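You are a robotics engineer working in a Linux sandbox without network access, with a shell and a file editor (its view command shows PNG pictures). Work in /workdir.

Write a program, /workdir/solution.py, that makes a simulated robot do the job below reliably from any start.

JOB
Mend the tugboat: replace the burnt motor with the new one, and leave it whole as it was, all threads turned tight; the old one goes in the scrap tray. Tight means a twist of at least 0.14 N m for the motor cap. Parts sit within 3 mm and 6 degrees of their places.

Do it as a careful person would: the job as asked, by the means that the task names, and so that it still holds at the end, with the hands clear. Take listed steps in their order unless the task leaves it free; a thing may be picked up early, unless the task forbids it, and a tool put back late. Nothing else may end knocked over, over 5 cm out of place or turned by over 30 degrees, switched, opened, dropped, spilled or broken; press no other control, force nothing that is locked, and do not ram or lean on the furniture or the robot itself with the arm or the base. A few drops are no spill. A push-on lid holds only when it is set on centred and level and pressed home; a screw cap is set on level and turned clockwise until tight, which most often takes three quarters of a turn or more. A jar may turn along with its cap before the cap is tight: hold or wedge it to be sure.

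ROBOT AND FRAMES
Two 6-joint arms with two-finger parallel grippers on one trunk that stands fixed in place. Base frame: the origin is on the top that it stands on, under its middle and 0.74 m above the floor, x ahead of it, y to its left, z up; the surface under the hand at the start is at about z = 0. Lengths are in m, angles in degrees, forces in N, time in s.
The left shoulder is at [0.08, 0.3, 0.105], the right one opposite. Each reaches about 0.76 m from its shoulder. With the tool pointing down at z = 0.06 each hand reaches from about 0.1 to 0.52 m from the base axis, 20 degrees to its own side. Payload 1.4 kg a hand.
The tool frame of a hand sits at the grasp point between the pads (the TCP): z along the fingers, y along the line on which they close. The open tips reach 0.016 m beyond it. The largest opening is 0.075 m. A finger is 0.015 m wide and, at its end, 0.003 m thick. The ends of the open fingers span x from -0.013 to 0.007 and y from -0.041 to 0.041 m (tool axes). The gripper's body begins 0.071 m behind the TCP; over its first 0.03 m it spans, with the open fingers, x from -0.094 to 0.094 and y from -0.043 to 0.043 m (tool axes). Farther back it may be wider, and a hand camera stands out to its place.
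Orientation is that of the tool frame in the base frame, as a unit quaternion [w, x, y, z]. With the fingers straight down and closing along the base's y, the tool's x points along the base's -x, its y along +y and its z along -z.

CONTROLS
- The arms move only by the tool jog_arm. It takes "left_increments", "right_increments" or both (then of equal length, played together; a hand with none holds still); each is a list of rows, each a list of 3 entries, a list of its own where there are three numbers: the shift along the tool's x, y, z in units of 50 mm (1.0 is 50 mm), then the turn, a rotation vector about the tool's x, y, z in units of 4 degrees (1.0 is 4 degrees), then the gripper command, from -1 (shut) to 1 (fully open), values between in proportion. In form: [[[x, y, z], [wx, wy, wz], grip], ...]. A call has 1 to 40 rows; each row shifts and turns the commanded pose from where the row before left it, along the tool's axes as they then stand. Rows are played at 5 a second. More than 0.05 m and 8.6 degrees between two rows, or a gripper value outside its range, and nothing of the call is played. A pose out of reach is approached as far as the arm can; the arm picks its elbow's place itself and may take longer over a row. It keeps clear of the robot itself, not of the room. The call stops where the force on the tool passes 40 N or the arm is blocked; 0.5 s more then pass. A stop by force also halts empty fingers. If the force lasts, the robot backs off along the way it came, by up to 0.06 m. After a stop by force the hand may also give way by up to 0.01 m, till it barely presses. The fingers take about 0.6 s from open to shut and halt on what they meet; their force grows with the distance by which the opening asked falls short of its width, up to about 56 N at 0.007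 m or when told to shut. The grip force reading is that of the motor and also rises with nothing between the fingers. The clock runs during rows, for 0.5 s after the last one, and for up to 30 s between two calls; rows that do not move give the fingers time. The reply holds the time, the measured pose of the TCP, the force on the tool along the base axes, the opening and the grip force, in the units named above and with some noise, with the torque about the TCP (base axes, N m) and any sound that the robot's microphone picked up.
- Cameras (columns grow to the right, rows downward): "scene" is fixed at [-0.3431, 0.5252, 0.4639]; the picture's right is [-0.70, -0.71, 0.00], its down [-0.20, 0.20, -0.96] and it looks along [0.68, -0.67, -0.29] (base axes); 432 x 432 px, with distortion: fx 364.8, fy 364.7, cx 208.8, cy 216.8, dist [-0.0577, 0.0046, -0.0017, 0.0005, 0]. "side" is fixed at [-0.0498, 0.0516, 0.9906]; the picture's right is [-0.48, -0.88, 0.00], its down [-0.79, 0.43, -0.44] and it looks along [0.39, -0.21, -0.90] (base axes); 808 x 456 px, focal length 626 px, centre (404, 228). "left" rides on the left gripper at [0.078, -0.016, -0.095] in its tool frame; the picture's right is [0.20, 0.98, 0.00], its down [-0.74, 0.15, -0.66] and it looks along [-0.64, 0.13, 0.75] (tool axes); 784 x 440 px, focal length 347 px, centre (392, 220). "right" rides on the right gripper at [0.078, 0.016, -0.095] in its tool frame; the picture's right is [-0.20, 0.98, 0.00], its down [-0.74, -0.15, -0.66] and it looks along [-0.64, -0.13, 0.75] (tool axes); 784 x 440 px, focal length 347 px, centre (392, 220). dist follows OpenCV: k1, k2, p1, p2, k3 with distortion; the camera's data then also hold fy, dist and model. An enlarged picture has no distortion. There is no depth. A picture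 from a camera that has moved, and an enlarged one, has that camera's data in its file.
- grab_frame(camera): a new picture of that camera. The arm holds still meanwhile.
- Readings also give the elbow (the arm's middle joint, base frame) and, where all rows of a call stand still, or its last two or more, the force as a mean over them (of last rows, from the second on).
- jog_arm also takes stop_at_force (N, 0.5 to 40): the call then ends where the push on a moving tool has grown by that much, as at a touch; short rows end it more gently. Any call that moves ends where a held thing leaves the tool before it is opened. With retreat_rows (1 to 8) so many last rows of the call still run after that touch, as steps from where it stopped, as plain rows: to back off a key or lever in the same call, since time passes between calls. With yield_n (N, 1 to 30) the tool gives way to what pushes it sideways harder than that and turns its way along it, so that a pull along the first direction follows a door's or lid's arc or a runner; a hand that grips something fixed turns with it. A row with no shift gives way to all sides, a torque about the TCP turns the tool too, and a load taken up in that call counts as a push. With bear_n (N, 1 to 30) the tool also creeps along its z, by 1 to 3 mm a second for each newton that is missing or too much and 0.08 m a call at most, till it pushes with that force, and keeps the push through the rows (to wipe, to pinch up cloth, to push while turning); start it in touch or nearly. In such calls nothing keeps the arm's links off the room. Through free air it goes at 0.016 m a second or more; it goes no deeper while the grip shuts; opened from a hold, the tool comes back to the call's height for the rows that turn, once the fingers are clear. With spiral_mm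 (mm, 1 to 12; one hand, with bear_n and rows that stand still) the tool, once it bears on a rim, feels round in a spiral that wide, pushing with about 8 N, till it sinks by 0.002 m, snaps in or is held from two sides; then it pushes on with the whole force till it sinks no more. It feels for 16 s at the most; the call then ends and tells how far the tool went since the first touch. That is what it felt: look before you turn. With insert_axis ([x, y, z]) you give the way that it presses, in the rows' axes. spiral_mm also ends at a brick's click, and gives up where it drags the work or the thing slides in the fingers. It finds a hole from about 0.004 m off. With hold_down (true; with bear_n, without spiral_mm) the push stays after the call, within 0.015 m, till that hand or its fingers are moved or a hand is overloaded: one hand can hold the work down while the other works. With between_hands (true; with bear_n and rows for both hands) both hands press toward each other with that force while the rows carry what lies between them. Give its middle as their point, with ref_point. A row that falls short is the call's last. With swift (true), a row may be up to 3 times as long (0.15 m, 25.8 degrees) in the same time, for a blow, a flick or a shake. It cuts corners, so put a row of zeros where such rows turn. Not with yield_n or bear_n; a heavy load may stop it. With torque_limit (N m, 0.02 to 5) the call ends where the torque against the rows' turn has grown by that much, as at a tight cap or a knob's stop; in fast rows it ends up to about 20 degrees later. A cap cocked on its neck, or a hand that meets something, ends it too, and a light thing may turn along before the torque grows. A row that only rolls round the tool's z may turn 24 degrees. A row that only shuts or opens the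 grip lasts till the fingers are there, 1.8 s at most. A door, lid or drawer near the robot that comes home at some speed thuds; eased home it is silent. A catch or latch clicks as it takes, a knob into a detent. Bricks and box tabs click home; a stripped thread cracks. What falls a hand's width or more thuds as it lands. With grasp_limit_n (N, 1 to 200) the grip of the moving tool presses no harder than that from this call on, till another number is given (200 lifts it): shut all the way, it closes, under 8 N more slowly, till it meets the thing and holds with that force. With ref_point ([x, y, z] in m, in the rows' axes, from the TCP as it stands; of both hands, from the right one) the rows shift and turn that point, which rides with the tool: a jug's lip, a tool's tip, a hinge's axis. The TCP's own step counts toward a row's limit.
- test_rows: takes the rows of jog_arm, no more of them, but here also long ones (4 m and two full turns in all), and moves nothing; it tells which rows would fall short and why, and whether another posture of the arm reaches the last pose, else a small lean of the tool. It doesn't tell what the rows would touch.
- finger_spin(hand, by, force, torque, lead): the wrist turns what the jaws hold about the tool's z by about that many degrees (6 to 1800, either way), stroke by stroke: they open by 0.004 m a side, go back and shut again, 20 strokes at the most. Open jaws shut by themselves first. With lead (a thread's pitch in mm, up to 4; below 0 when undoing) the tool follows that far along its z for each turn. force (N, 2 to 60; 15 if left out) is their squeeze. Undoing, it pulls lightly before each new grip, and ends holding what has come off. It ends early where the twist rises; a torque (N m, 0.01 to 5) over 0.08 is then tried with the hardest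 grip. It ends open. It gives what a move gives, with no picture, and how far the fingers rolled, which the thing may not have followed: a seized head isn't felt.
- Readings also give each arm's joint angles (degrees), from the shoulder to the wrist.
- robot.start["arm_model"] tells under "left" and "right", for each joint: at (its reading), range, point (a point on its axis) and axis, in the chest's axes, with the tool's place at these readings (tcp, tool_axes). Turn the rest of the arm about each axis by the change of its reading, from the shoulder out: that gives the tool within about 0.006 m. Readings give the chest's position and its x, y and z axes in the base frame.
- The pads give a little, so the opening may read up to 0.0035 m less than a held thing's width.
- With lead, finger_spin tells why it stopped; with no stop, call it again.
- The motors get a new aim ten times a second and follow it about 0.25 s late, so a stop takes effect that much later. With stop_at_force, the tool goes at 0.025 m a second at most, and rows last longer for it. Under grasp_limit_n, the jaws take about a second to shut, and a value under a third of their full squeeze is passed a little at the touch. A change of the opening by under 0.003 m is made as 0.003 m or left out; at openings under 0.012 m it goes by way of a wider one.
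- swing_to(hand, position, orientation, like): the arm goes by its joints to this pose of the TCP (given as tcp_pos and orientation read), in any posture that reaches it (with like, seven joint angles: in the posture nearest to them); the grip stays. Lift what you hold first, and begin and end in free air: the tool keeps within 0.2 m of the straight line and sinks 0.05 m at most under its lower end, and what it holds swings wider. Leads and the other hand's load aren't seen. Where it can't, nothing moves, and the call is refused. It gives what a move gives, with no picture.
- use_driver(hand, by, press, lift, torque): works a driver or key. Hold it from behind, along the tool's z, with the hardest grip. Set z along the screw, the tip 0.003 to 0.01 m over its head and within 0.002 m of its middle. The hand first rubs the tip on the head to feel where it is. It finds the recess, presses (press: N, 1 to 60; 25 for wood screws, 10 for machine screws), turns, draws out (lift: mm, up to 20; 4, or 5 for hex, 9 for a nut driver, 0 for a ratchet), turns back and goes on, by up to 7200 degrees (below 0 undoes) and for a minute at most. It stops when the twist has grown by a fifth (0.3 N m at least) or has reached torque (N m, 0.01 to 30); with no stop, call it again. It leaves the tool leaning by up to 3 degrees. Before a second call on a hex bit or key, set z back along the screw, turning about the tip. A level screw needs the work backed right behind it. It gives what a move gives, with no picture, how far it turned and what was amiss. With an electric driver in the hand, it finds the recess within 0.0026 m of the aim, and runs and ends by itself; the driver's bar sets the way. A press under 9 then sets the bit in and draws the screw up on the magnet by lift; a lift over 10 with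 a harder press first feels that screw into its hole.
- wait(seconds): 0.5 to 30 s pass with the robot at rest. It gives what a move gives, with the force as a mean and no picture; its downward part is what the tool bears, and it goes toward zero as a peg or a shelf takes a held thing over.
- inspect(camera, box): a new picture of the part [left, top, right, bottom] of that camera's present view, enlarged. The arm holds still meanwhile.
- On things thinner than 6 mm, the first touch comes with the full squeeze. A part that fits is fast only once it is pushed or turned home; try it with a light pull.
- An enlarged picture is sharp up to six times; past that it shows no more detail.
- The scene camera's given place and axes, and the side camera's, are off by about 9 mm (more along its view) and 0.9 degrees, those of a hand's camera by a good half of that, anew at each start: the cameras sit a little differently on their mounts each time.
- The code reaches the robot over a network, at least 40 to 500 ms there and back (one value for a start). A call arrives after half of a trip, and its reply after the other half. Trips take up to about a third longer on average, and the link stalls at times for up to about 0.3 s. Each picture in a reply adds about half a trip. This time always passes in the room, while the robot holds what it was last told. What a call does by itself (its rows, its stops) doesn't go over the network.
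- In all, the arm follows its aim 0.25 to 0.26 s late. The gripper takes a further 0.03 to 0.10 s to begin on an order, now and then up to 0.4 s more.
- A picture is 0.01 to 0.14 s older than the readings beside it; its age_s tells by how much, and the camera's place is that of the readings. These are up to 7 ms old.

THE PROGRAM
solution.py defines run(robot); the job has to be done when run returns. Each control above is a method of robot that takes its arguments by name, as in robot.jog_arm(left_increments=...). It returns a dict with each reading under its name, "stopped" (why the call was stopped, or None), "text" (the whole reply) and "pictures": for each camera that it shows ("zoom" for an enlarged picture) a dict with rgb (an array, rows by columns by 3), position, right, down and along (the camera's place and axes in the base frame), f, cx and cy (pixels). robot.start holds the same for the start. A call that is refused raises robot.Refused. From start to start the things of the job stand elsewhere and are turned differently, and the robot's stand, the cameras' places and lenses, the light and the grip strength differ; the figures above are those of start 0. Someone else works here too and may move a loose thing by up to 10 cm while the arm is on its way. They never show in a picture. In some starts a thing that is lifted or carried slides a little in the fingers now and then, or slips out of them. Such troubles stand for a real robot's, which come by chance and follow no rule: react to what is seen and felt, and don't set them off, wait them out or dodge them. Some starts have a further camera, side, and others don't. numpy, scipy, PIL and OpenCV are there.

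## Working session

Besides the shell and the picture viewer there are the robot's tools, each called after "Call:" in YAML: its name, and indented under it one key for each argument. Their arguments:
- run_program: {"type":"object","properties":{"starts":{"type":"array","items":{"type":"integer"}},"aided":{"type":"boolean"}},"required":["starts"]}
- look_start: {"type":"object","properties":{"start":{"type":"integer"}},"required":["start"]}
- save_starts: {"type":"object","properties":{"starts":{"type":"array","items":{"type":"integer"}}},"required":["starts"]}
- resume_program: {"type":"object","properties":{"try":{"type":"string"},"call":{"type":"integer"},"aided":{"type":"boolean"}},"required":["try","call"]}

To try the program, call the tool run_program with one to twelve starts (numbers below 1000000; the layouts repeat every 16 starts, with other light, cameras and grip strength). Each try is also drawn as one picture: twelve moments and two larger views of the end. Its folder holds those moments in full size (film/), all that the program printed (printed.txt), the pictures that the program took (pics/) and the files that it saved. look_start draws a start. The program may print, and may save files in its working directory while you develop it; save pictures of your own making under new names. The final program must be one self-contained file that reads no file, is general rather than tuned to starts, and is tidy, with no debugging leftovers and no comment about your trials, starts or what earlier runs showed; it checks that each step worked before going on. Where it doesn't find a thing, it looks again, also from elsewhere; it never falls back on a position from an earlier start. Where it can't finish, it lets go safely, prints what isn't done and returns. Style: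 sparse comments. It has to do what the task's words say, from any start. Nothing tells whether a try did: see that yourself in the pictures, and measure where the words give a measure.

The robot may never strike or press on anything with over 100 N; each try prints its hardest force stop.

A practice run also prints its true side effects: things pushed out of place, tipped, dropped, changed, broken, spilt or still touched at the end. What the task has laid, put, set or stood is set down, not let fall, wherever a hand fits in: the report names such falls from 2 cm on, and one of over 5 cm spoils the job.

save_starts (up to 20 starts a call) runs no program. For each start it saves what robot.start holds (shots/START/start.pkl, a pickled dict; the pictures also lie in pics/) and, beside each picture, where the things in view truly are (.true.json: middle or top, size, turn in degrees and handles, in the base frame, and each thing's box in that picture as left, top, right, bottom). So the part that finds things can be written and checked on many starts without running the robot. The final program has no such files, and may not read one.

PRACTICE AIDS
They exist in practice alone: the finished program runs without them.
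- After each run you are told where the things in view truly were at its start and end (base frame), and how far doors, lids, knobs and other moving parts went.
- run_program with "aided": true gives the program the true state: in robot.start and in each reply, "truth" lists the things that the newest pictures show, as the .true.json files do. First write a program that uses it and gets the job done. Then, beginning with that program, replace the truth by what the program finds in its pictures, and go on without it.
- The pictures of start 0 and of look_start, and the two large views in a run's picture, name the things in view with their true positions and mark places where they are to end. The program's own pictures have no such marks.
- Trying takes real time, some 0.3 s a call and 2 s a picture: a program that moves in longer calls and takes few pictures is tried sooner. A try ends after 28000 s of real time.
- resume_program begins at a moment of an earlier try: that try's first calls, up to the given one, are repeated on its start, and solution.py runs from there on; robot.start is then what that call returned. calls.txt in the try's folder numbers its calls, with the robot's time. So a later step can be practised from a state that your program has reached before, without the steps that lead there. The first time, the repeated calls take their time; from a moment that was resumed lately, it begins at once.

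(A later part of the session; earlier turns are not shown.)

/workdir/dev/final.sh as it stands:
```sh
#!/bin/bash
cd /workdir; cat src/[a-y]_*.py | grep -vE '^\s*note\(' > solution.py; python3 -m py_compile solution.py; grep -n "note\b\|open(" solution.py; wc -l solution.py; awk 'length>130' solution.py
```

```bash
cd /workdir; dev/final.sh; cat solution.py | sed -n 1,760p
```

```text
1535 solution.py
"""Replaces the burnt motor of the tugboat. Lengths in m (model corners in mm), angles in degrees."""
import cv2
import numpy as np
from scipy.sparse.csgraph import shortest_path
from scipy.spatial import ConvexHull
from scipy.spatial.transform import Rotation as Rot


class Trouble(Exception):
    """The job cannot go on."""


class Mishap(Trouble):
    """A step went wrong and can be tried again."""


# Geometry

def rotv(v):
    v = np.asarray(v, float)
    a = np.sqrt(v @ v)
    if a < 1e-12:
        return np.eye(3)
    x, y, z = v / a
    K = np.array([[0, -z, y], [z, 0, -x], [-y, x, 0]])
    return np.eye(3) + np.sin(a) * K + (1 - np.cos(a)) * K @ K


def logr(R):
    return Rot.from_matrix(R).as_rotvec()


def about(axis, deg):
    a = np.radians(deg)
    i, j = (axis + 1) % 3, (axis + 2) % 3
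    R = np.zeros(np.shape(a) + (3, 3))
    R[..., axis, axis] = 1
    R[..., i, i] = R[..., j, j] = np.cos(a)
    R[..., j, i] = np.sin(a)
    R[..., i, j] = -np.sin(a)
    return R


def rx(deg):
    return about(0, deg)


def ry(deg):
    return about(1, deg)


def rz(deg):
    return about(2, deg)


def pose(R=np.eye(3), p=(0, 0, 0)):
    T = np.zeros(np.broadcast_shapes(np.shape(R)[:-2], np.shape(p)[:-1]) + (4, 4))
    T[..., :3, :3], T[..., :3, 3], T[..., 3, 3] = R, p, 1
    return T


def shift(x=0.0, y=0.0, z=0.0):
    return pose(p=np.stack(np.broadcast_arrays(x, y, z), -1))


def inv(T):
    R = np.swapaxes(T[..., :3, :3], -1, -2)
    return pose(R, -(R @ T[..., :3, 3:])[..., 0])


def apply(T, P):
    P = np.asarray(P, float)
    return P @ np.swapaxes(T[..., :3, :3], -1, -2) + (T[..., None, :3, 3] if P.ndim > 1 else T[..., :3, 3])


def twist(T, x):
    return T @ pose(rotv(x[3:]), x[:3])


def untwist(A, B):
    D = inv(A) @ B
    return np.r_[D[:3, 3], logr(D[:3, :3])]


def gap(A, B):
    """Distance and angle between two poses."""
    x = untwist(A, B)
    return norm(x[:3]), np.degrees(norm(x[3:]))


def between(A, B, step=0.01, turn=5.0):
    d, a = gap(A, B)
    x = untwist(A, B)
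    return np.array([twist(A, x * s) for s in np.linspace(0, 1, int(max(d / step, a / turn)) + 2)])


def jacobian(f, n):
    """How the pose f(x) twists with each of the n entries of x."""
    T = f(np.zeros(n))
    return np.array([untwist(T, f(1e-5 * e)) / 1e-5 for e in np.eye(n)]).T


def heading(v):
    return np.degrees(np.arctan2(v[..., 1], v[..., 0]))


def wrap(deg):
    return (deg + 180) % 360 - 180


norm = np.linalg.norm
DOWN = np.diag([-1.0, 1.0, -1.0])


class Chain:
    """A swivel, three hinges in one plane and a two-joint wrist, measured off the arm model."""

    def __init__(self, model, chest):
        keep = norm(model['axis'], axis=1) > 0.5
        points, axes = np.array(model['point'])[keep] + chest, np.array(model['axis'])[keep]
        sign = np.where([1, 0, 0, 0, 1, 1], np.sign(axes[0, 2]), 1)
        mid = np.array([0, 0, 0, 0, 90, 0])
        at = (np.array(model['at'])[keep] - mid) * sign + mid
        self.lo, self.hi = np.sort((np.array(model['range'])[keep].T - mid) * sign + mid, 0)
        self.base = points[0] * [1, 1, 0]
        wrist = points[4] + axes[4] * ((points[5] - points[4]) @ axes[4])
        flat = (np.array([*points[1:4], wrist]) - self.base) @ rz(at[0]) @ [1, 0, 1j]
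        self.shoulder = flat[0]
        self.links = np.diff(flat) * np.exp(1j * np.radians(np.cumsum(at[1:4])))
        self.tip = (model['tcp'] + chest - wrist) @ self.axes(at)

    @staticmethod
    def axes(q):
        return rz(q[..., 0]) @ ry(q[..., 1:4].sum(-1) - 180) @ rx(90 - q[..., 4]) @ rz(-q[..., 5]) @ DOWN

    def bones(self, q):
        """Shoulder, elbow, wrist hinge and wrist."""
        steps = self.links * np.exp(-1j * np.radians(np.cumsum(q[..., 1:4], -1)))
        flat = self.shoulder + np.cumsum(np.concatenate([0 * steps[..., :1], steps], -1), -1)
        a = np.radians(q[..., :1])
        return self.base + np.stack([flat.real * np.cos(a), flat.real * np.sin(a), flat.imag], -1)

    def fk(self, q):
        R = self.axes(q)
        return pose(R, self.bones(q)[..., 3, :] + R @ self.tip)

    def ik(self, T):
        """Joint angles with the elbow up; NaN where the pose is too far."""
        R = T[..., :3, :3]
        wrist = T[..., :3, 3] - R @ self.tip - self.base
        swivel = heading(wrist)
        M = rz(-swivel) @ R @ DOWN
        pitch = np.degrees(np.arctan2(M[..., 0, 2], M[..., 2, 2])) + 180
        side = 90 + np.degrees(np.arcsin(np.clip(M[..., 1, 2], -1, 1)))
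        roll = -np.degrees(np.arctan2(M[..., 1, 0], M[..., 1, 1]))
        upper, fore, last = self.links
        w = np.hypot(wrist[..., 0], wrist[..., 1]) + 1j * wrist[..., 2] - self.shoulder
        w = w - last * np.exp(-1j * np.radians(pitch))
        cos = (abs(w) ** 2 + abs(upper) ** 2 - abs(fore) ** 2) / (2 * abs(w) * abs(upper))
        arm = w / abs(w) * abs(upper) * np.exp(1j * np.arccos(np.where(abs(cos) < 1, cos, np.nan)))
        lift = np.degrees(np.angle(upper * arm.conj()))
        bend = np.degrees(np.angle(fore * (w - arm).conj())) - lift
        return np.stack([swivel, lift, wrap(bend - 90) + 90, wrap(pitch - lift - bend), side, roll], -1)

    def room(self, q):
        """Least distance of the joints from their limits."""
        return np.nan_to_num(np.minimum(q - self.lo, self.hi - q).min(-1), nan=-90)


# Arms

class Arm:
    """One arm. Its readings differ from the truth by joint offsets, which the looks estimate."""
    STILL = np.array([0.04, 0.05, 0.05, 0.08, 0.08, 0.2])
    RUN_UP = np.array([0.5, 0.7, 0.8, -1.0, 0.9, 0.7])
    SAG = np.array([0, 0.5, -0.4, 0.5, 0, 0])
    STIFFNESS = np.array([80, 80, 80, 10, 10, 10])

    def __init__(self, robot, side):
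        self.robot, self.side = robot, side
        self.chain = Chain(robot.start['arm_model'][side], np.array(robot.start['chest position']))
        self.read(robot.start)
        self.aim, self.lag, self.way = self.q, np.array([0.3, 1.0, 1.0, 1.2, 0.9, 0.6]), np.zeros(6)
        self.bias, self.drift, self.looked_from = self.SAG, np.zeros(6), self.q
        self.grip, self.load, self.heard, self.sightings, self.glimpses = 1.0, None, '', 0, []
        self.guarded, self.barred = False, []
        picture = robot.start['pictures'][side]
        axes = Rot.from_matrix(np.transpose([picture[k] for k in ('right', 'down', 'along')]))
        self.eye, self.gain = inv(self.chain.fk(self.q)) @ pose(axes.as_matrix(), picture['position']), np.float32(1 / 255)

    def read(self, reply):
        s = self.side
        R = Rot.from_quat(np.roll(reply[s + '_orientation'], -1)).as_matrix()
        self.q = self.chain.ik(pose(R, reply[s + '_tcp_pos']))
        self.width = reply[s + '_gripper_width']
        self.force, self.torque = np.array(reply[s + '_ft_force']), np.array(reply[s + '_wrist_torque'])

    @property
    def T(self):
        return self.fk(self.q)

    @property
    def camera(self):
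        return self.T @ self.eye

    def fk(self, q):
        return self.chain.fk(q + self.bias + self.drift)

    def ik(self, T):
        return self.chain.ik(T) - self.bias - self.drift

    def posture(self, q):
        """The right arm's joint angles, mirrored for the left one."""
        return np.array(q, float) if self.side == 'right' else np.multiply(q, [-1, 1, 1, 1, -1, -1]) + [0, 0, 0, 0, 180, 0]

    def send(self, aims, rest=0, **options):
        """Plays joint aims as rows; returns why the motion stopped, if it did."""
        rows, stopped, told = [], None, ''
        for q in aims:
            D = untwist(self.chain.fk(self.aim), self.chain.fk(q))
            n = int(max(norm(D[:3]) / 0.048, norm(D[3:]) / 0.145)) + 1
            rows += [[(rotv(-D[3:] * i / n) @ D[:3] / n / 0.05).tolist(), (np.degrees(D[3:]) / n / 4).tolist(), self.grip]
                     for i in range(n)]
            self.aim = q
        rows += [[[0, 0, 0], [0, 0, 0], self.grip]] * rest
        while rows and not stopped:
            reply = self.robot.jog_arm(**{self.side + '_increments': rows[:40]}, **options)
            self.read(reply)
            rows, stopped, told = rows[40:], reply['stopped'], told + reply['text']
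        self.heard = ''.join(line for line in told.split('\n') if 'heard' in line) or self.heard
        self.guarded = 'would meet' in told
        if stopped or 'out of reach' in told:
            self.aim = self.q
        if self.load and self.width < self.load.width(self.T) - 0.008:
            thing, self.load = self.load, None
            thing.lose()
            thing.retakes = 3
            raise Mishap(f'the {thing.name} slipped out of the fingers')
        return stopped

    def follow(self, path, free=True):
        """Runs along joint angles, leading each joint by the lag that its friction causes. In free air
        the lead is taken off at the end, and what is still missed corrects the idea of the commanded pose."""
        start = at = self.q
        lead, way, aims = np.clip(self.aim - at, -self.lag, self.lag), self.way, []
        for q in path:
            moving = abs(q - at) > self.STILL
            way = np.where(moving, np.sign(q - at), way)
            lead, at = np.where(moving, way * self.lag, lead), np.where(moving, q, at)
            aims.append(np.clip(at + lead, self.chain.lo + 0.3, self.chain.hi - 0.3))
        if self.send(aims + aims[-1:] * 2 + [at] * free):
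            raise Mishap('the arm was stopped on its way')
        if free and self.aim is at:
            miss = (at - self.q) * (at != start)
            small = np.clip(miss, -0.5, 0.5)
            self.lag = np.clip(self.lag + 0.2 * small * way * (way == -self.way), 0.1, 2.0)
            self.aim = at - np.clip(miss, -2, 2) + 0.35 * small
        self.way = way

    def line(self, T, step=0.012, free=True):
        path = self.ik(between(self.T, T, step)[1:])
        if self.chain.room(path).min() < -4:
            raise Mishap('a pose is out of reach')
        self.follow(path, free)

    def land(self, T, free=True):
        """Comes down onto a pose with a run-up of every joint, as a short step would stick or jump."""
        q = self.ik(T)
        path = self.ik(between(self.T, self.fk(q - self.RUN_UP))[1:]) if self.chain.room(q) > -2 else q[None]
        if self.chain.room(path).min() < -2:
            raise Mishap('a pose is out of reach')
        self.follow([*path, path[-1], q], free)
        if self.guarded:
            self.barred += [q, q]
            raise Mishap('the hand would meet the robot')

    def bearing(self, q, force):
        """The aim that pushes straight down with a force, without a twist, from the posture q."""
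        sinks = (self.fk(q)[2, 3] - self.fk(q + 1e-3 * np.eye(6))[:, 2, 3]) / np.radians(1e-3)
        return q + np.degrees(force * sinks / self.STIFFNESS)

    def fingers(self, width, force=200):
        self.grip = float(np.clip(width / 0.0375 - 1, -1, 1))
        self.send([self.q], 2 if width else 6, grasp_limit_n=force)


# Pictures

ANY = (np.nan,) * 3
OPPONENT = np.array([[0.33, 1.0, 0.5], [0.33, -1.0, 0.5], [0.33, 0.0, -1.0]], np.float32)


class Solid:
    """A convex body of one colour."""

    def __init__(self, corners, colour=ANY, edges=True):
        self.v, self.colour, self.edges = np.asarray(corners, float) / 1000, colour, edges
        faces = ConvexHull(self.v).equations
        self.planes = faces[np.unique(faces.round(5), axis=0, return_index=True)[1]]

    def placed(self, T):
        normals = self.planes[:, :3] @ T[:3, :3].T
        return normals, self.planes[:, 3] - normals @ T[:3, 3]

    def depth(self, T, rays):
        """Depth at which each ray from the origin enters the body placed at T."""
        normals, offsets = self.placed(T)
        slope = rays @ normals.T
        t = -offsets / np.where(abs(slope) < 1e-12, 1e-12, slope)
        enter, leave = np.where(slope < 0, t, -np.inf).max(1), np.where(slope >= 0, t, np.inf).min(1)
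        return np.where((enter < leave) & (enter > 0), enter, np.inf)


class View:
    """A picture, with the bodies (in the camera's frame) that may hide what is looked for."""

    def __init__(self, img, f, centre, blocks=()):
        self.img, self.f, self.c, self.blocks = img, f, centre, list(blocks)
        self.size = np.array(img.shape[1::-1])
        self.soft = cv2.GaussianBlur(img, (0, 0), 0.7)

    def shrunk(self, k):
        k = max(1, int(round(k)))
        img = cv2.resize(self.img, None, fx=1 / k, fy=1 / k, interpolation=cv2.INTER_AREA)
        return View(img, self.f / k, (self.c + 0.5) / k - 0.5, self.blocks)

    def pixels(self, P):
        return P[..., :2] / np.maximum(P[..., 2:], 1e-3) * self.f + self.c

    def rays(self, uv):
        return np.concatenate([(uv - self.c) / self.f, np.ones(uv.shape[:-1] + (1,))], -1)

    def inside(self, uv, margin=3):
        return ((uv >= margin) & (uv < self.size - margin)).all(-1)

    def sample(self, uv, img=None):
        return cv2.remap(self.soft if img is None else img, uv.astype(np.float32), None, cv2.INTER_LINEAR,
                         borderMode=cv2.BORDER_REPLICATE)

    def hidden(self, margin):
        """Mask of the pixels within a margin of the blocking bodies."""
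        mask = np.zeros(self.img.shape[:2], np.uint8)
        for solid, T in self.blocks:
            P = apply(T, solid.v)
            if P[:, 2].max() > 0:
                cv2.fillConvexPoly(mask, cv2.convexHull(np.clip(self.pixels(P), -1e5, 1e5).astype(np.int32)), 1)
        return cv2.dilate(mask, np.ones((2 * margin + 1,) * 2, np.uint8))


def step_score(seen, colour, ground):
    """How well a step of colour that is seen agrees with one from a ground to a body's colour. Where either
    is ANY, all contrast counts; for a vivid body chiefly that towards its own hue."""
    seen, wanted, hue = seen @ OPPONENT, (colour - ground) @ OPPONENT, colour @ OPPONENT * [0, 1, 1]
    size, contrast, vivid = norm(wanted, axis=-1), norm(seen, axis=-1), norm(hue, axis=-1)
    along = (seen * wanted).sum(-1) / size
    across = np.sqrt(np.maximum(contrast ** 2 - along ** 2, 0))
    plain, tinted = np.tanh(contrast / 0.15), np.tanh((seen * hue).sum(-1) / np.maximum(vivid, 0.4) / 0.15)
    vague = 0.2 * (plain + np.where(vivid > 0.4, np.maximum(tinted, 0), plain))
    return np.where(np.isnan(size), vague, (along - 0.5 * across) / size)


class Outline:
    """Points on the visible silhouettes of a model, each with the colours expected inside and outside it."""

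    def __init__(self, view, model, T, ground, spacing=4.0):
        found = [np.zeros((0, 6))]
        for k, solid in enumerate(model):
            P = apply(T, solid.v)
            if not solid.edges or P[:, 2].min() < 0.01:
                continue
            uv = view.pixels(P)
            a = cv2.convexHull(uv.astype(np.float32), returnPoints=False).ravel()
            b = np.roll(a, -1)
            side = uv[b] - uv[a]
            length = np.hypot(*side.T) + 1e-9
            ends = np.cumsum(length)
            n = int(np.clip(ends[-1] / spacing, 8, 400))
< truncated lines 379-442 >
...n() > 0.1 for piece in pieces if len(piece) >= 15)


def slide(view, model, T, ground, reach):
    """Turns the line of sight by up to reach pixels onto the best edges; gives a score and the pose."""
    outline = Outline(view, model, T, ground, 6.0)
    if len(outline.points) < 10:
        return 0.0, T
    uv = view.pixels(apply(T, outline.points))
    blurred = cv2.GaussianBlur(view.img, (0, 0), 1.3)
    k = np.arange(-(reach // 2), reach // 2 + 1) * 2.0
    moves = np.stack(np.meshgrid(k, k), -1).reshape(-1, 2)
    at, n = uv[:, None] + moves, 2 * outline.normals[:, None]
    score = step_score(view.sample(at - n, blurred) - view.sample(at + n, blurred), *outline.colours)
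    score = np.clip(score, 0, 0.35).sum(0) / (len(uv) + 5)
    a, b = view.rays(uv.mean(0)), view.rays(uv.mean(0) + moves[score.argmax()])
    return score.max(), pose(rotv(np.cross(a, b) / norm(a) / norm(b))) @ T


def coloured_blobs(view, size, channel):
    """Middles of the patches in which one colour channel stands out, the largest first."""
    main, b, c = np.roll(np.moveaxis(view.soft, -1, 0), -channel, 0)
    mask = (main - np.maximum(b, c) > 0.12 * (main + b + c) + 0.02) & (view.hidden(2) == 0)
    mask = cv2.morphologyEx(mask.astype(np.uint8), cv2.MORPH_OPEN, np.ones((5, 5), np.uint8))
    _, _, stats, middles = cv2.connectedComponentsWithStats(mask)
    return [middles[i] for i in np.argsort(-stats[:, 4]) if i and stats[i, 4] > size ** 2]


def small_blobs(view, size):
    """Middles of the patches of about that many pixels that have edges all round, the clearest first."""
    img = np.sqrt(view.soft) @ OPPONENT
    free = view.hidden(3) == 0
    gx, gy = (cv2.Sobel(img, -1, *d) * free[..., None] for d in ((1, 0), (0, 1)))
    xx, xy, yy = (cv2.GaussianBlur(p.sum(-1), (0, 0), 0.4 * size) for p in (gx * gx, gx * gy, gy * gy))
    weakest = xx + yy - np.hypot(xx - yy, 2 * xy)
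    top = cv2.dilate(weakest, np.ones((int(size),) * 2, np.uint8))
    rows, cols = np.nonzero(free & (weakest == top) & (weakest > 2 * np.median(np.r_[0, weakest[free]])))
    return list(np.c_[cols, rows][np.argsort(-weakest[rows, cols])].astype(float))


# Models

TAN, DARK, STEEL, RED = (0.78, 0.66, 0.44), (0.2, 0.2, 0.2), (0.7, 0.7, 0.72), (0.72, 0.17, 0.16)
WHITE, CREAM, LIGHT, GREY = (0.8, 0.78, 0.74), (0.75, 0.73, 0.68), (0.9, 0.88, 0.84), (0.55, 0.54, 0.5)
YELLOW, BRASS, ORANGE, BROWN = (0.75, 0.52, 0.06), (0.65, 0.5, 0.12), (0.75, 0.35, 0.1), (0.25, 0.17, 0.14)
MAT, BLUE, GLASS = (0.35, 0.45, 0.55), (0.1, 0.25, 0.65), (0.15, 0.3, 0.5)


def prism(outline, z0, z1):
    return [(x, y, z) for z in (z0, z1) for x, y in outline]


def box(x0, x1, y0, y1, z0, z1):
    return prism([(x0, y0), (x1, y0), (x1, y1), (x0, y1)], z0, z1)


def ring(r, z, x=0, y=0, n=32):
    return [(x + r * np.cos(a), y + r * np.sin(a), z) for a in np.arange(n) * 2 * np.pi / n]


def drum(r, z0, z1, x=0, y=0, n=32):
    return ring(r, z0, x, y, n) + ring(r, z1, x, y, n)


def boat_model():
    """The open boat in its cradle; the origin is on the table under the well, x points to the bow."""
    half = [(-90.8, 15.7), (-85.2, 27.8), (-72, 35.4), (-30, 37.4), (20.2, 37.4), (52, 33.4), (77.5, 21.6), (95.3, 5.8)]
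    deck = np.array([(x, -y) for x, y in half] + [(98.5, 0)] + half[::-1])
    out = (np.roll(deck, -1, 0) - deck) @ [[0, -1], [1, 0]]
    out /= norm(out, axis=1)[:, None]
    rail = deck + 2.85 * (out + np.roll(out, 1, 0)) / (1 + (out * np.roll(out, 1, 0)).sum(1))[:, None]
    parts = [Solid(box(-112.1, 112.1, -55.8, 55.8, 0, 9.7), STEEL),
             Solid(prism(deck, 43, 44), TAN), Solid(prism(rail, 40.8, 43.9), DARK),
             Solid(prism(rail * 0.97, 39, 40) + prism(rail * [0.8, 0.5], 14, 15), RED, False),
             Solid(drum(20.15, 44, 55.4), WHITE), Solid(drum(16.3, 55.4, 66), WHITE), Solid(drum(12.75, 66, 66.02), GREY)]
    for s in (-1, 1):
        for x0, x1, y0, y1, x2, y2 in ((s * 29.15, s * 32.5, -20.4, 20.4, s * 29.45, 20.4),
                                       (-29.15, 29.15, s * 20.45, s * 23.45, 29.15, s * 20.75)):
            parts += [Solid(box(x0, x1, y0, y1, 47.3, 47.31) + box(x0, x2, y0, y2, 49.05, 49.06), LIGHT),
                      Solid(box(x0, x1, y0, y1, 44, 47.3), GREY, False)]
        parts += [Solid(drum(3.7, 9.7, 11.6, x, s * 50.4, 12), DARK) for x in (-106.7, 106.7)]
        for x in (-56.35, 50.3):
            parts += [Solid(box(x - 6, x + 6, s * 32.2, s * 50.2, 45, 48.7), STEEL),
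                      Solid(box(x - 6, x + 6, s * 42, s * 50.2, 9.7, 45), STEEL, False)]
    for x in (-72.4, 76.5):
        parts += [Solid(drum(4.1, 53, 54, x, 0, 12), DARK), Solid(drum(3, 44, 53, x, 0, 8), DARK, False)]
    bulk = [box(-112, 112, -56, 56, 0, 10), prism(rail[::2], 0, 47), drum(21, 0, 56, n=8), drum(17, 0, 66, n=8)]
    bulk += [box(x - 6, x + 6, -50, 50, 0, 49) for x in (-56, 50)] + [box(x - 4, x + 4, -4, 4, 0, 54) for x in (-72, 76)]
    return parts, [Solid(b) for b in bulk]


def cabin_model():
    parts = [Solid(box(-37, 37, -27, 27, 45.4, 47.9), RED),
             Solid(box(-35.6, 35.6, -25.1, 25.1, 0, 45.4) + box(-35, 35, -25.7, 25.7, 0, 45.4), WHITE),
             Solid(ring(10.1, 47.9, -15.2) + ring(9.3, 66, -15.2), YELLOW), Solid(drum(9.35, 66, 72, -15.2), DARK)]
    parts += [Solid(box(35.5, 35.9, y - 5.95, y + 5.95, 27.4, 38.8), GLASS) for y in (-14.7, 0, 14.7)]
    return parts, [Solid(box(-37, 37, -27, 27, 0, 48)), Solid(drum(10.5, 48, 72, -15, n=8))]


def cap_model():
    parts = [Solid(drum(19.8, 0, 25.5) + ring(19.1, 28) + ring(18.3, 29), BLUE)]
    return parts, [Solid(drum(20.5, 0, 29, n=8))]


def motor_model(can, end):
    """The origin is at the pinion's tip."""
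    parts = [Solid(drum(2.8, 0.3, 7, n=12)), Solid(ring(11.3, 7) + drum(12, 7.7, 28.6), can),
             Solid(drum(12, 28.6, 32.9) + ring(11.3, 33.6), end), Solid(drum(4, 33.6, 35.2, n=16), BRASS)]
    return parts, [Solid(drum(12.5, 7, 35, n=8)), Solid(drum(3, 0, 7, n=4))]


def tray_model():
    parts = [Solid(box(-50, 50, -37, 37, 0, 22) + box(-47, 47, -40, 40, 0, 22), ORANGE)]
    walls = [box(-50, 50, s * 36, s * 40, 0, 22) for s in (-1, 1)] + [box(s * 46, s * 50, -40, 40, 0, 22) for s in (-1, 1)]
    return parts, [Solid(b) for b in walls + [box(-50, 50, -40, 40, 0, 4)]]


def leaflet_model(x0, x1):
    """A leaning sheet with its foot on the x axis, solid down to the table; fingertips may pass its toe."""
    return Solid([(x, y, z) for x in (x0, x1) for y, z in ((14, 0), (14, 24), (152, 267), (195, 267), (195, 0))])


def hand_model(width, slack=0.0):
    tip = [(7, 0, 16), (7, 2.8, 16.5), (-4.2, 0, 16.4), (-4.2, 2, 15.4), (7.3, 0, -11.3), (7.3, 7.5, -11.3),
           (-45, 0, -32), (-45, 2, -34)]
    root = [(7.3, 0.5, -11.3), (7.3, 7.5, -11.3), (-45, 0.5, -33), (7.7, 22.5, -48), (7.7, 0.5, -48),
            (-60, 1, -48), (-60, 8, -48)]
    parts = [Solid(box(-100, 9, -70, 70, -90, -58), DARK, False)]
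    for s in (-1, 1):
        for shape in (tip, root, box(-62, 8, 0, 23, -64, -48)):
            corners = [(x, s * (width * 500 + 0.16 + y + (slack if y > 1 else -slack)), z + slack) for x, y, z in shape]
            parts.append(Solid(corners, DARK, shape in (tip, root)))
    return parts


def hand_balls(width, eye):
    """Balls (x, y, z, radius) that stand for the hand, its fingertips' way in, its camera and its line of sight."""
    finger = [(1, -4, 11, 4), (7, 3, 16, 0), (-5, 2, 16, 0), (7, 5, 2, 0), (-20, 2, 0, 1), (7, 8, -12, 1), (-32, 2, -14, 2),
              (-45, 3, -27, 3), (7, 15, -30, 2), (-20, 8, -30, 2), (7, 23, -48, 3), (-25, 15, -48, 3), (-60, 8, -40, 3)]
    balls = [(x, s * (width * 500 + y), z, r) for x, y, z, r in finger for s in (-1, 1)]
    balls += [(x, y, z, 4) for x, z in ((-96, -50), (-75, -47), (-45, -62), (-20, -62), (6, -62), (6, -90), (-96, -72))
              for y in (-43, -21, 0, 21, 43)]
    balls += [(-46, 0, -110, 33), (-46, 0, -140, 33), (-44, 0, -170, 42), (25, 0, -118, 18), (55, 0, -118, 18)]
    sight = [[*eye[:3, 3] * k, 0.003] for k in (0.3, 0.5, 0.7)]
    return np.r_[np.array(balls) / 1000, sight, [[*apply(eye, [0, 0, -0.014]), 0.023]]]


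TRUNK = [((0, 0, 0), (0, 0, 0.015), 0.056), ((0, 0, 0), (0, 0, 0.1), 0.042), ((0, 0, 0.1), (-0.12, 0, 0.55), 0.03)]
GUARDED = [((0, 0, 0), (0, 0, 0.05), 0.068)] + [((0.05, y, 0), (0.05, y, 0.014), 0.125) for y in (-0.3, 0.3)]


# Things

SPINS = pose(rz(np.arange(0, 360, 15)))
UPRIGHT = np.eye(4)[None]


def lying(length, radius):
    return SPINS @ pose(ry(-90), [length / 2, 0, radius])


def leaning(leans, point, pad):
    """Tool poses that put a point of the pads on a point of a thing, leaning about the closing line."""
    return pose(ry(leans) @ DOWN, point) @ shift(*np.negative(pad))


class Thing:
    """Something that rests on the table, sits in the boat or rides in a hand."""
    hue, ground, round = 0, ANY, False

    def __init__(self, name, shape, grain, rests):
        self.name, (self.model, self.bulk), self.grain, self.rests = name, shape, grain, rests
        self.corners = np.concatenate([solid.v for solid in self.bulk])
        self.middle = (self.corners.min(0) + self.corners.max(0)) / 2
        self.radius = norm(self.corners - self.middle, axis=1).max()
        self.mark, self.on, self.local, self.last = self.middle, None, None, None

    @property
    def T(self):
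        return self.local if self.on is None else self.on.T @ self.local

    @property
    def place(self):
        return apply(self.T, self.middle)

    def put(self, T, on=None):
        T = T if on is None else inv(on.T) @ T
        self.on, self.local = on, pose(rotv(logr(T[:3, :3])), T[:3, 3])

    def clearance(self, places):
        """How far places on the table are from its footprint."""
        hull = ConvexHull(apply(self.T, self.corners)[:, :2]).equations
        return (places[:, :2] @ hull[:, :2].T + hull[:, 2]).max(1)

    def resembles(self, view, T):
        return True

    def lose(self):
        self.last, self.on, self.local = self.place, None, None


class Tray(Thing):
    FLOOR = 0.004

    def __init__(self):
        super().__init__('tray', tray_model(), 0.001, SPINS[:12])

    def contains(self, place):
        return self.local is not None and (abs(apply(inv(self.T), place)[:2]) < [0.046, 0.036]).all()


class Boat(Thing):
    """Its cabin belongs to its model until that is lifted off."""
    ground = MAT

    def __init__(self):
        self.hull, bulk = boat_model()
        cabin = [Solid(apply(Cabin.seat, s.v) * 1000, s.colour) for s in cabin_model()[0]]
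        super().__init__('boat', (self.hull + cabin, bulk), 0.001, SPINS)
        self.mark = np.array([0, 0, 0.092])


class Part(Thing):
    """A thing that the hand takes. Over its seat in the boat it comes to lie below the height sunk,
    clears the rim at the height rim, and everything else at the height rise."""
    retakes = 0

    def drawbacks(self, grasps, eye):
        return 0

    def width(self, tool):
        """How wide it is between the fingers of a tool at this pose."""
        return np.ptp(apply(inv(tool) @ self.T, np.concatenate([s.v for s in self.model]))[:, 1])

    @property
    def height(self):
        """How far it stands above its seat."""
        return self.T[2, 3] - self.seat[2, 3]

    @property
    def straight(self):
        """On the boat: whether it stands upright over its seat."""
        return norm(self.local[:2, 3]) < 0.004 and self.local[2, 2] > 0.99

    def alike(self, poses):
        """All poses in which it looks as in these."""
        return (poses[:, None] @ SPINS).reshape(-1, 4, 4) if self.round else poses


class Cabin(Part):
    opening, force, seat, sunk, rim, rise = 0.075, 35, shift(z=0.044), 0.0026, 0.005, 0.053

    def __init__(self):
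        super().__init__('cabin', cabin_model(), 0.0006, SPINS)
        self.mark = np.array([0, 0, 0.048])
        grasps = leaning(np.arange(-20, 31, 10), self.mark - [0, 0, 0.0014], [-0.009, 0, -0.005])
        self.grasps = np.r_[grasps, pose(rz(180)) @ grasps]


class Cap(Part):
    opening, force, seat, sunk, rim, rise = 0.06, 25, shift(z=0.056), 0.0075, 0.01, 0.035
    hue, round = 2, True
    PITCH, THREAD = 0.002, 0.006

    def __init__(self):
        super().__init__('cap', cap_model(), 0.0008, np.r_[UPRIGHT, lying(0.029, 0.0198)])
        flat = np.array([50, 60, 75, 90, 105, 120])
        self.grasps = leaning(np.r_[-20, -10, 0, 10, 20, 30, 45, flat, -flat], [0, 0, 0.018], [0, 0, 0.005])

    def drawbacks(self, grasps, eye):
        """The flat grasps are meant for a cap that lies on its side."""
        return 2.0 * (grasps[:, 2, 2] > -0.67)


class Motor(Part):
    force, seat, sunk, rim, rise = 40, shift(z=0.0454), 0.004, 0.0136, 0.034
    hue, round = None, True

    def __init__(self, name, can, end):
        super().__init__(name, motor_model(can, end), 0.0004, np.r_[UPRIGHT, lying(0.0352, 0.012)])
        self.shiny = can is ANY
        leans = np.array([-45, -30, -15, 0, 15, 30, 45, 52, 60, 75, 90, 105, 120])
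        leans = np.r_[leans, -leans[leans > 50]]
        grasps = leaning(leans, [0, 0, 0], [0.0015, 0, 0.011])
        lowest = apply(grasps, [[0.007, 0, 0.016], [-0.005, 0, 0.016]])[..., 2].min(-1)
        by_the_ends = pose(ry(90) @ rz(np.array([-90, 90])), [0, 0, 0.0176]) @ grasps[3]
        self.grasps = np.r_[shift(z=np.where(abs(leans) <= 60, 0.024 - lowest, 0.021)) @ grasps, by_the_ends]

    @property
    def opening(self):
        """The fingers have little room where it stands beside the trunk."""
        return 0.034 if self.local is not None and norm(self.place[:2]) < 0.1 and self.T[2, 2] > 0.9 else 0.042

    def drawbacks(self, grasps, eye):
        """A shiny motor is hard to measure when it is seen along its axis."""
        sight = apply(grasps, eye[:3, 3]) - self.middle
        return 8 * self.shiny * np.exp(-(np.arccos(abs(sight[:, 2]) / norm(sight, axis=1)) / 0.3) ** 2)

    def resembles(self, view, T):
        """The new motor has a light end, the burnt one a dark end."""
        end = apply(T, np.array(ring(12, 31) + ring(8, 33.6)) / 1000)
        shade = np.median(view.sample(view.pixels(end[np.argsort(norm(end, axis=1))[:16]])[None]))
        return (shade > 0.45) == self.shiny


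# Seeing

class Sight:
    """Where the things are. One Kalman filter holds the doubt about each arm's lasting and passing
    joint offsets, about the boat's pose and about the loose thing that is being looked at."""
    OFFSETS, DRIFT = [1.2, 0.8, 0.8, 2.2, 1.5, 2.5], 0.5
    IN_HAND = np.array([0.003, 0.0006, 0.003, 0.015, 0.1, 0.015])
    IN_SEAT = np.array([0.0007, 0.0007, 0.004, 0.02, 0.02, 0.01])
    ASKEW = np.array([0.004, 0.004, 0.004, 0.12, 0.12, 0.12])

    def __init__(self, robot):
        self.robot = robot
        self.arms = [Arm(robot, 'right'), Arm(robot, 'left')]
        self.boat, self.tray, self.cabin, self.cap = Boat(), Tray(), Cabin(), Cap()
        self.old, self.new = Motor('burnt motor', (0.35, 0.2, 0.12), BROWN), Motor('new motor', ANY, CREAM)
```

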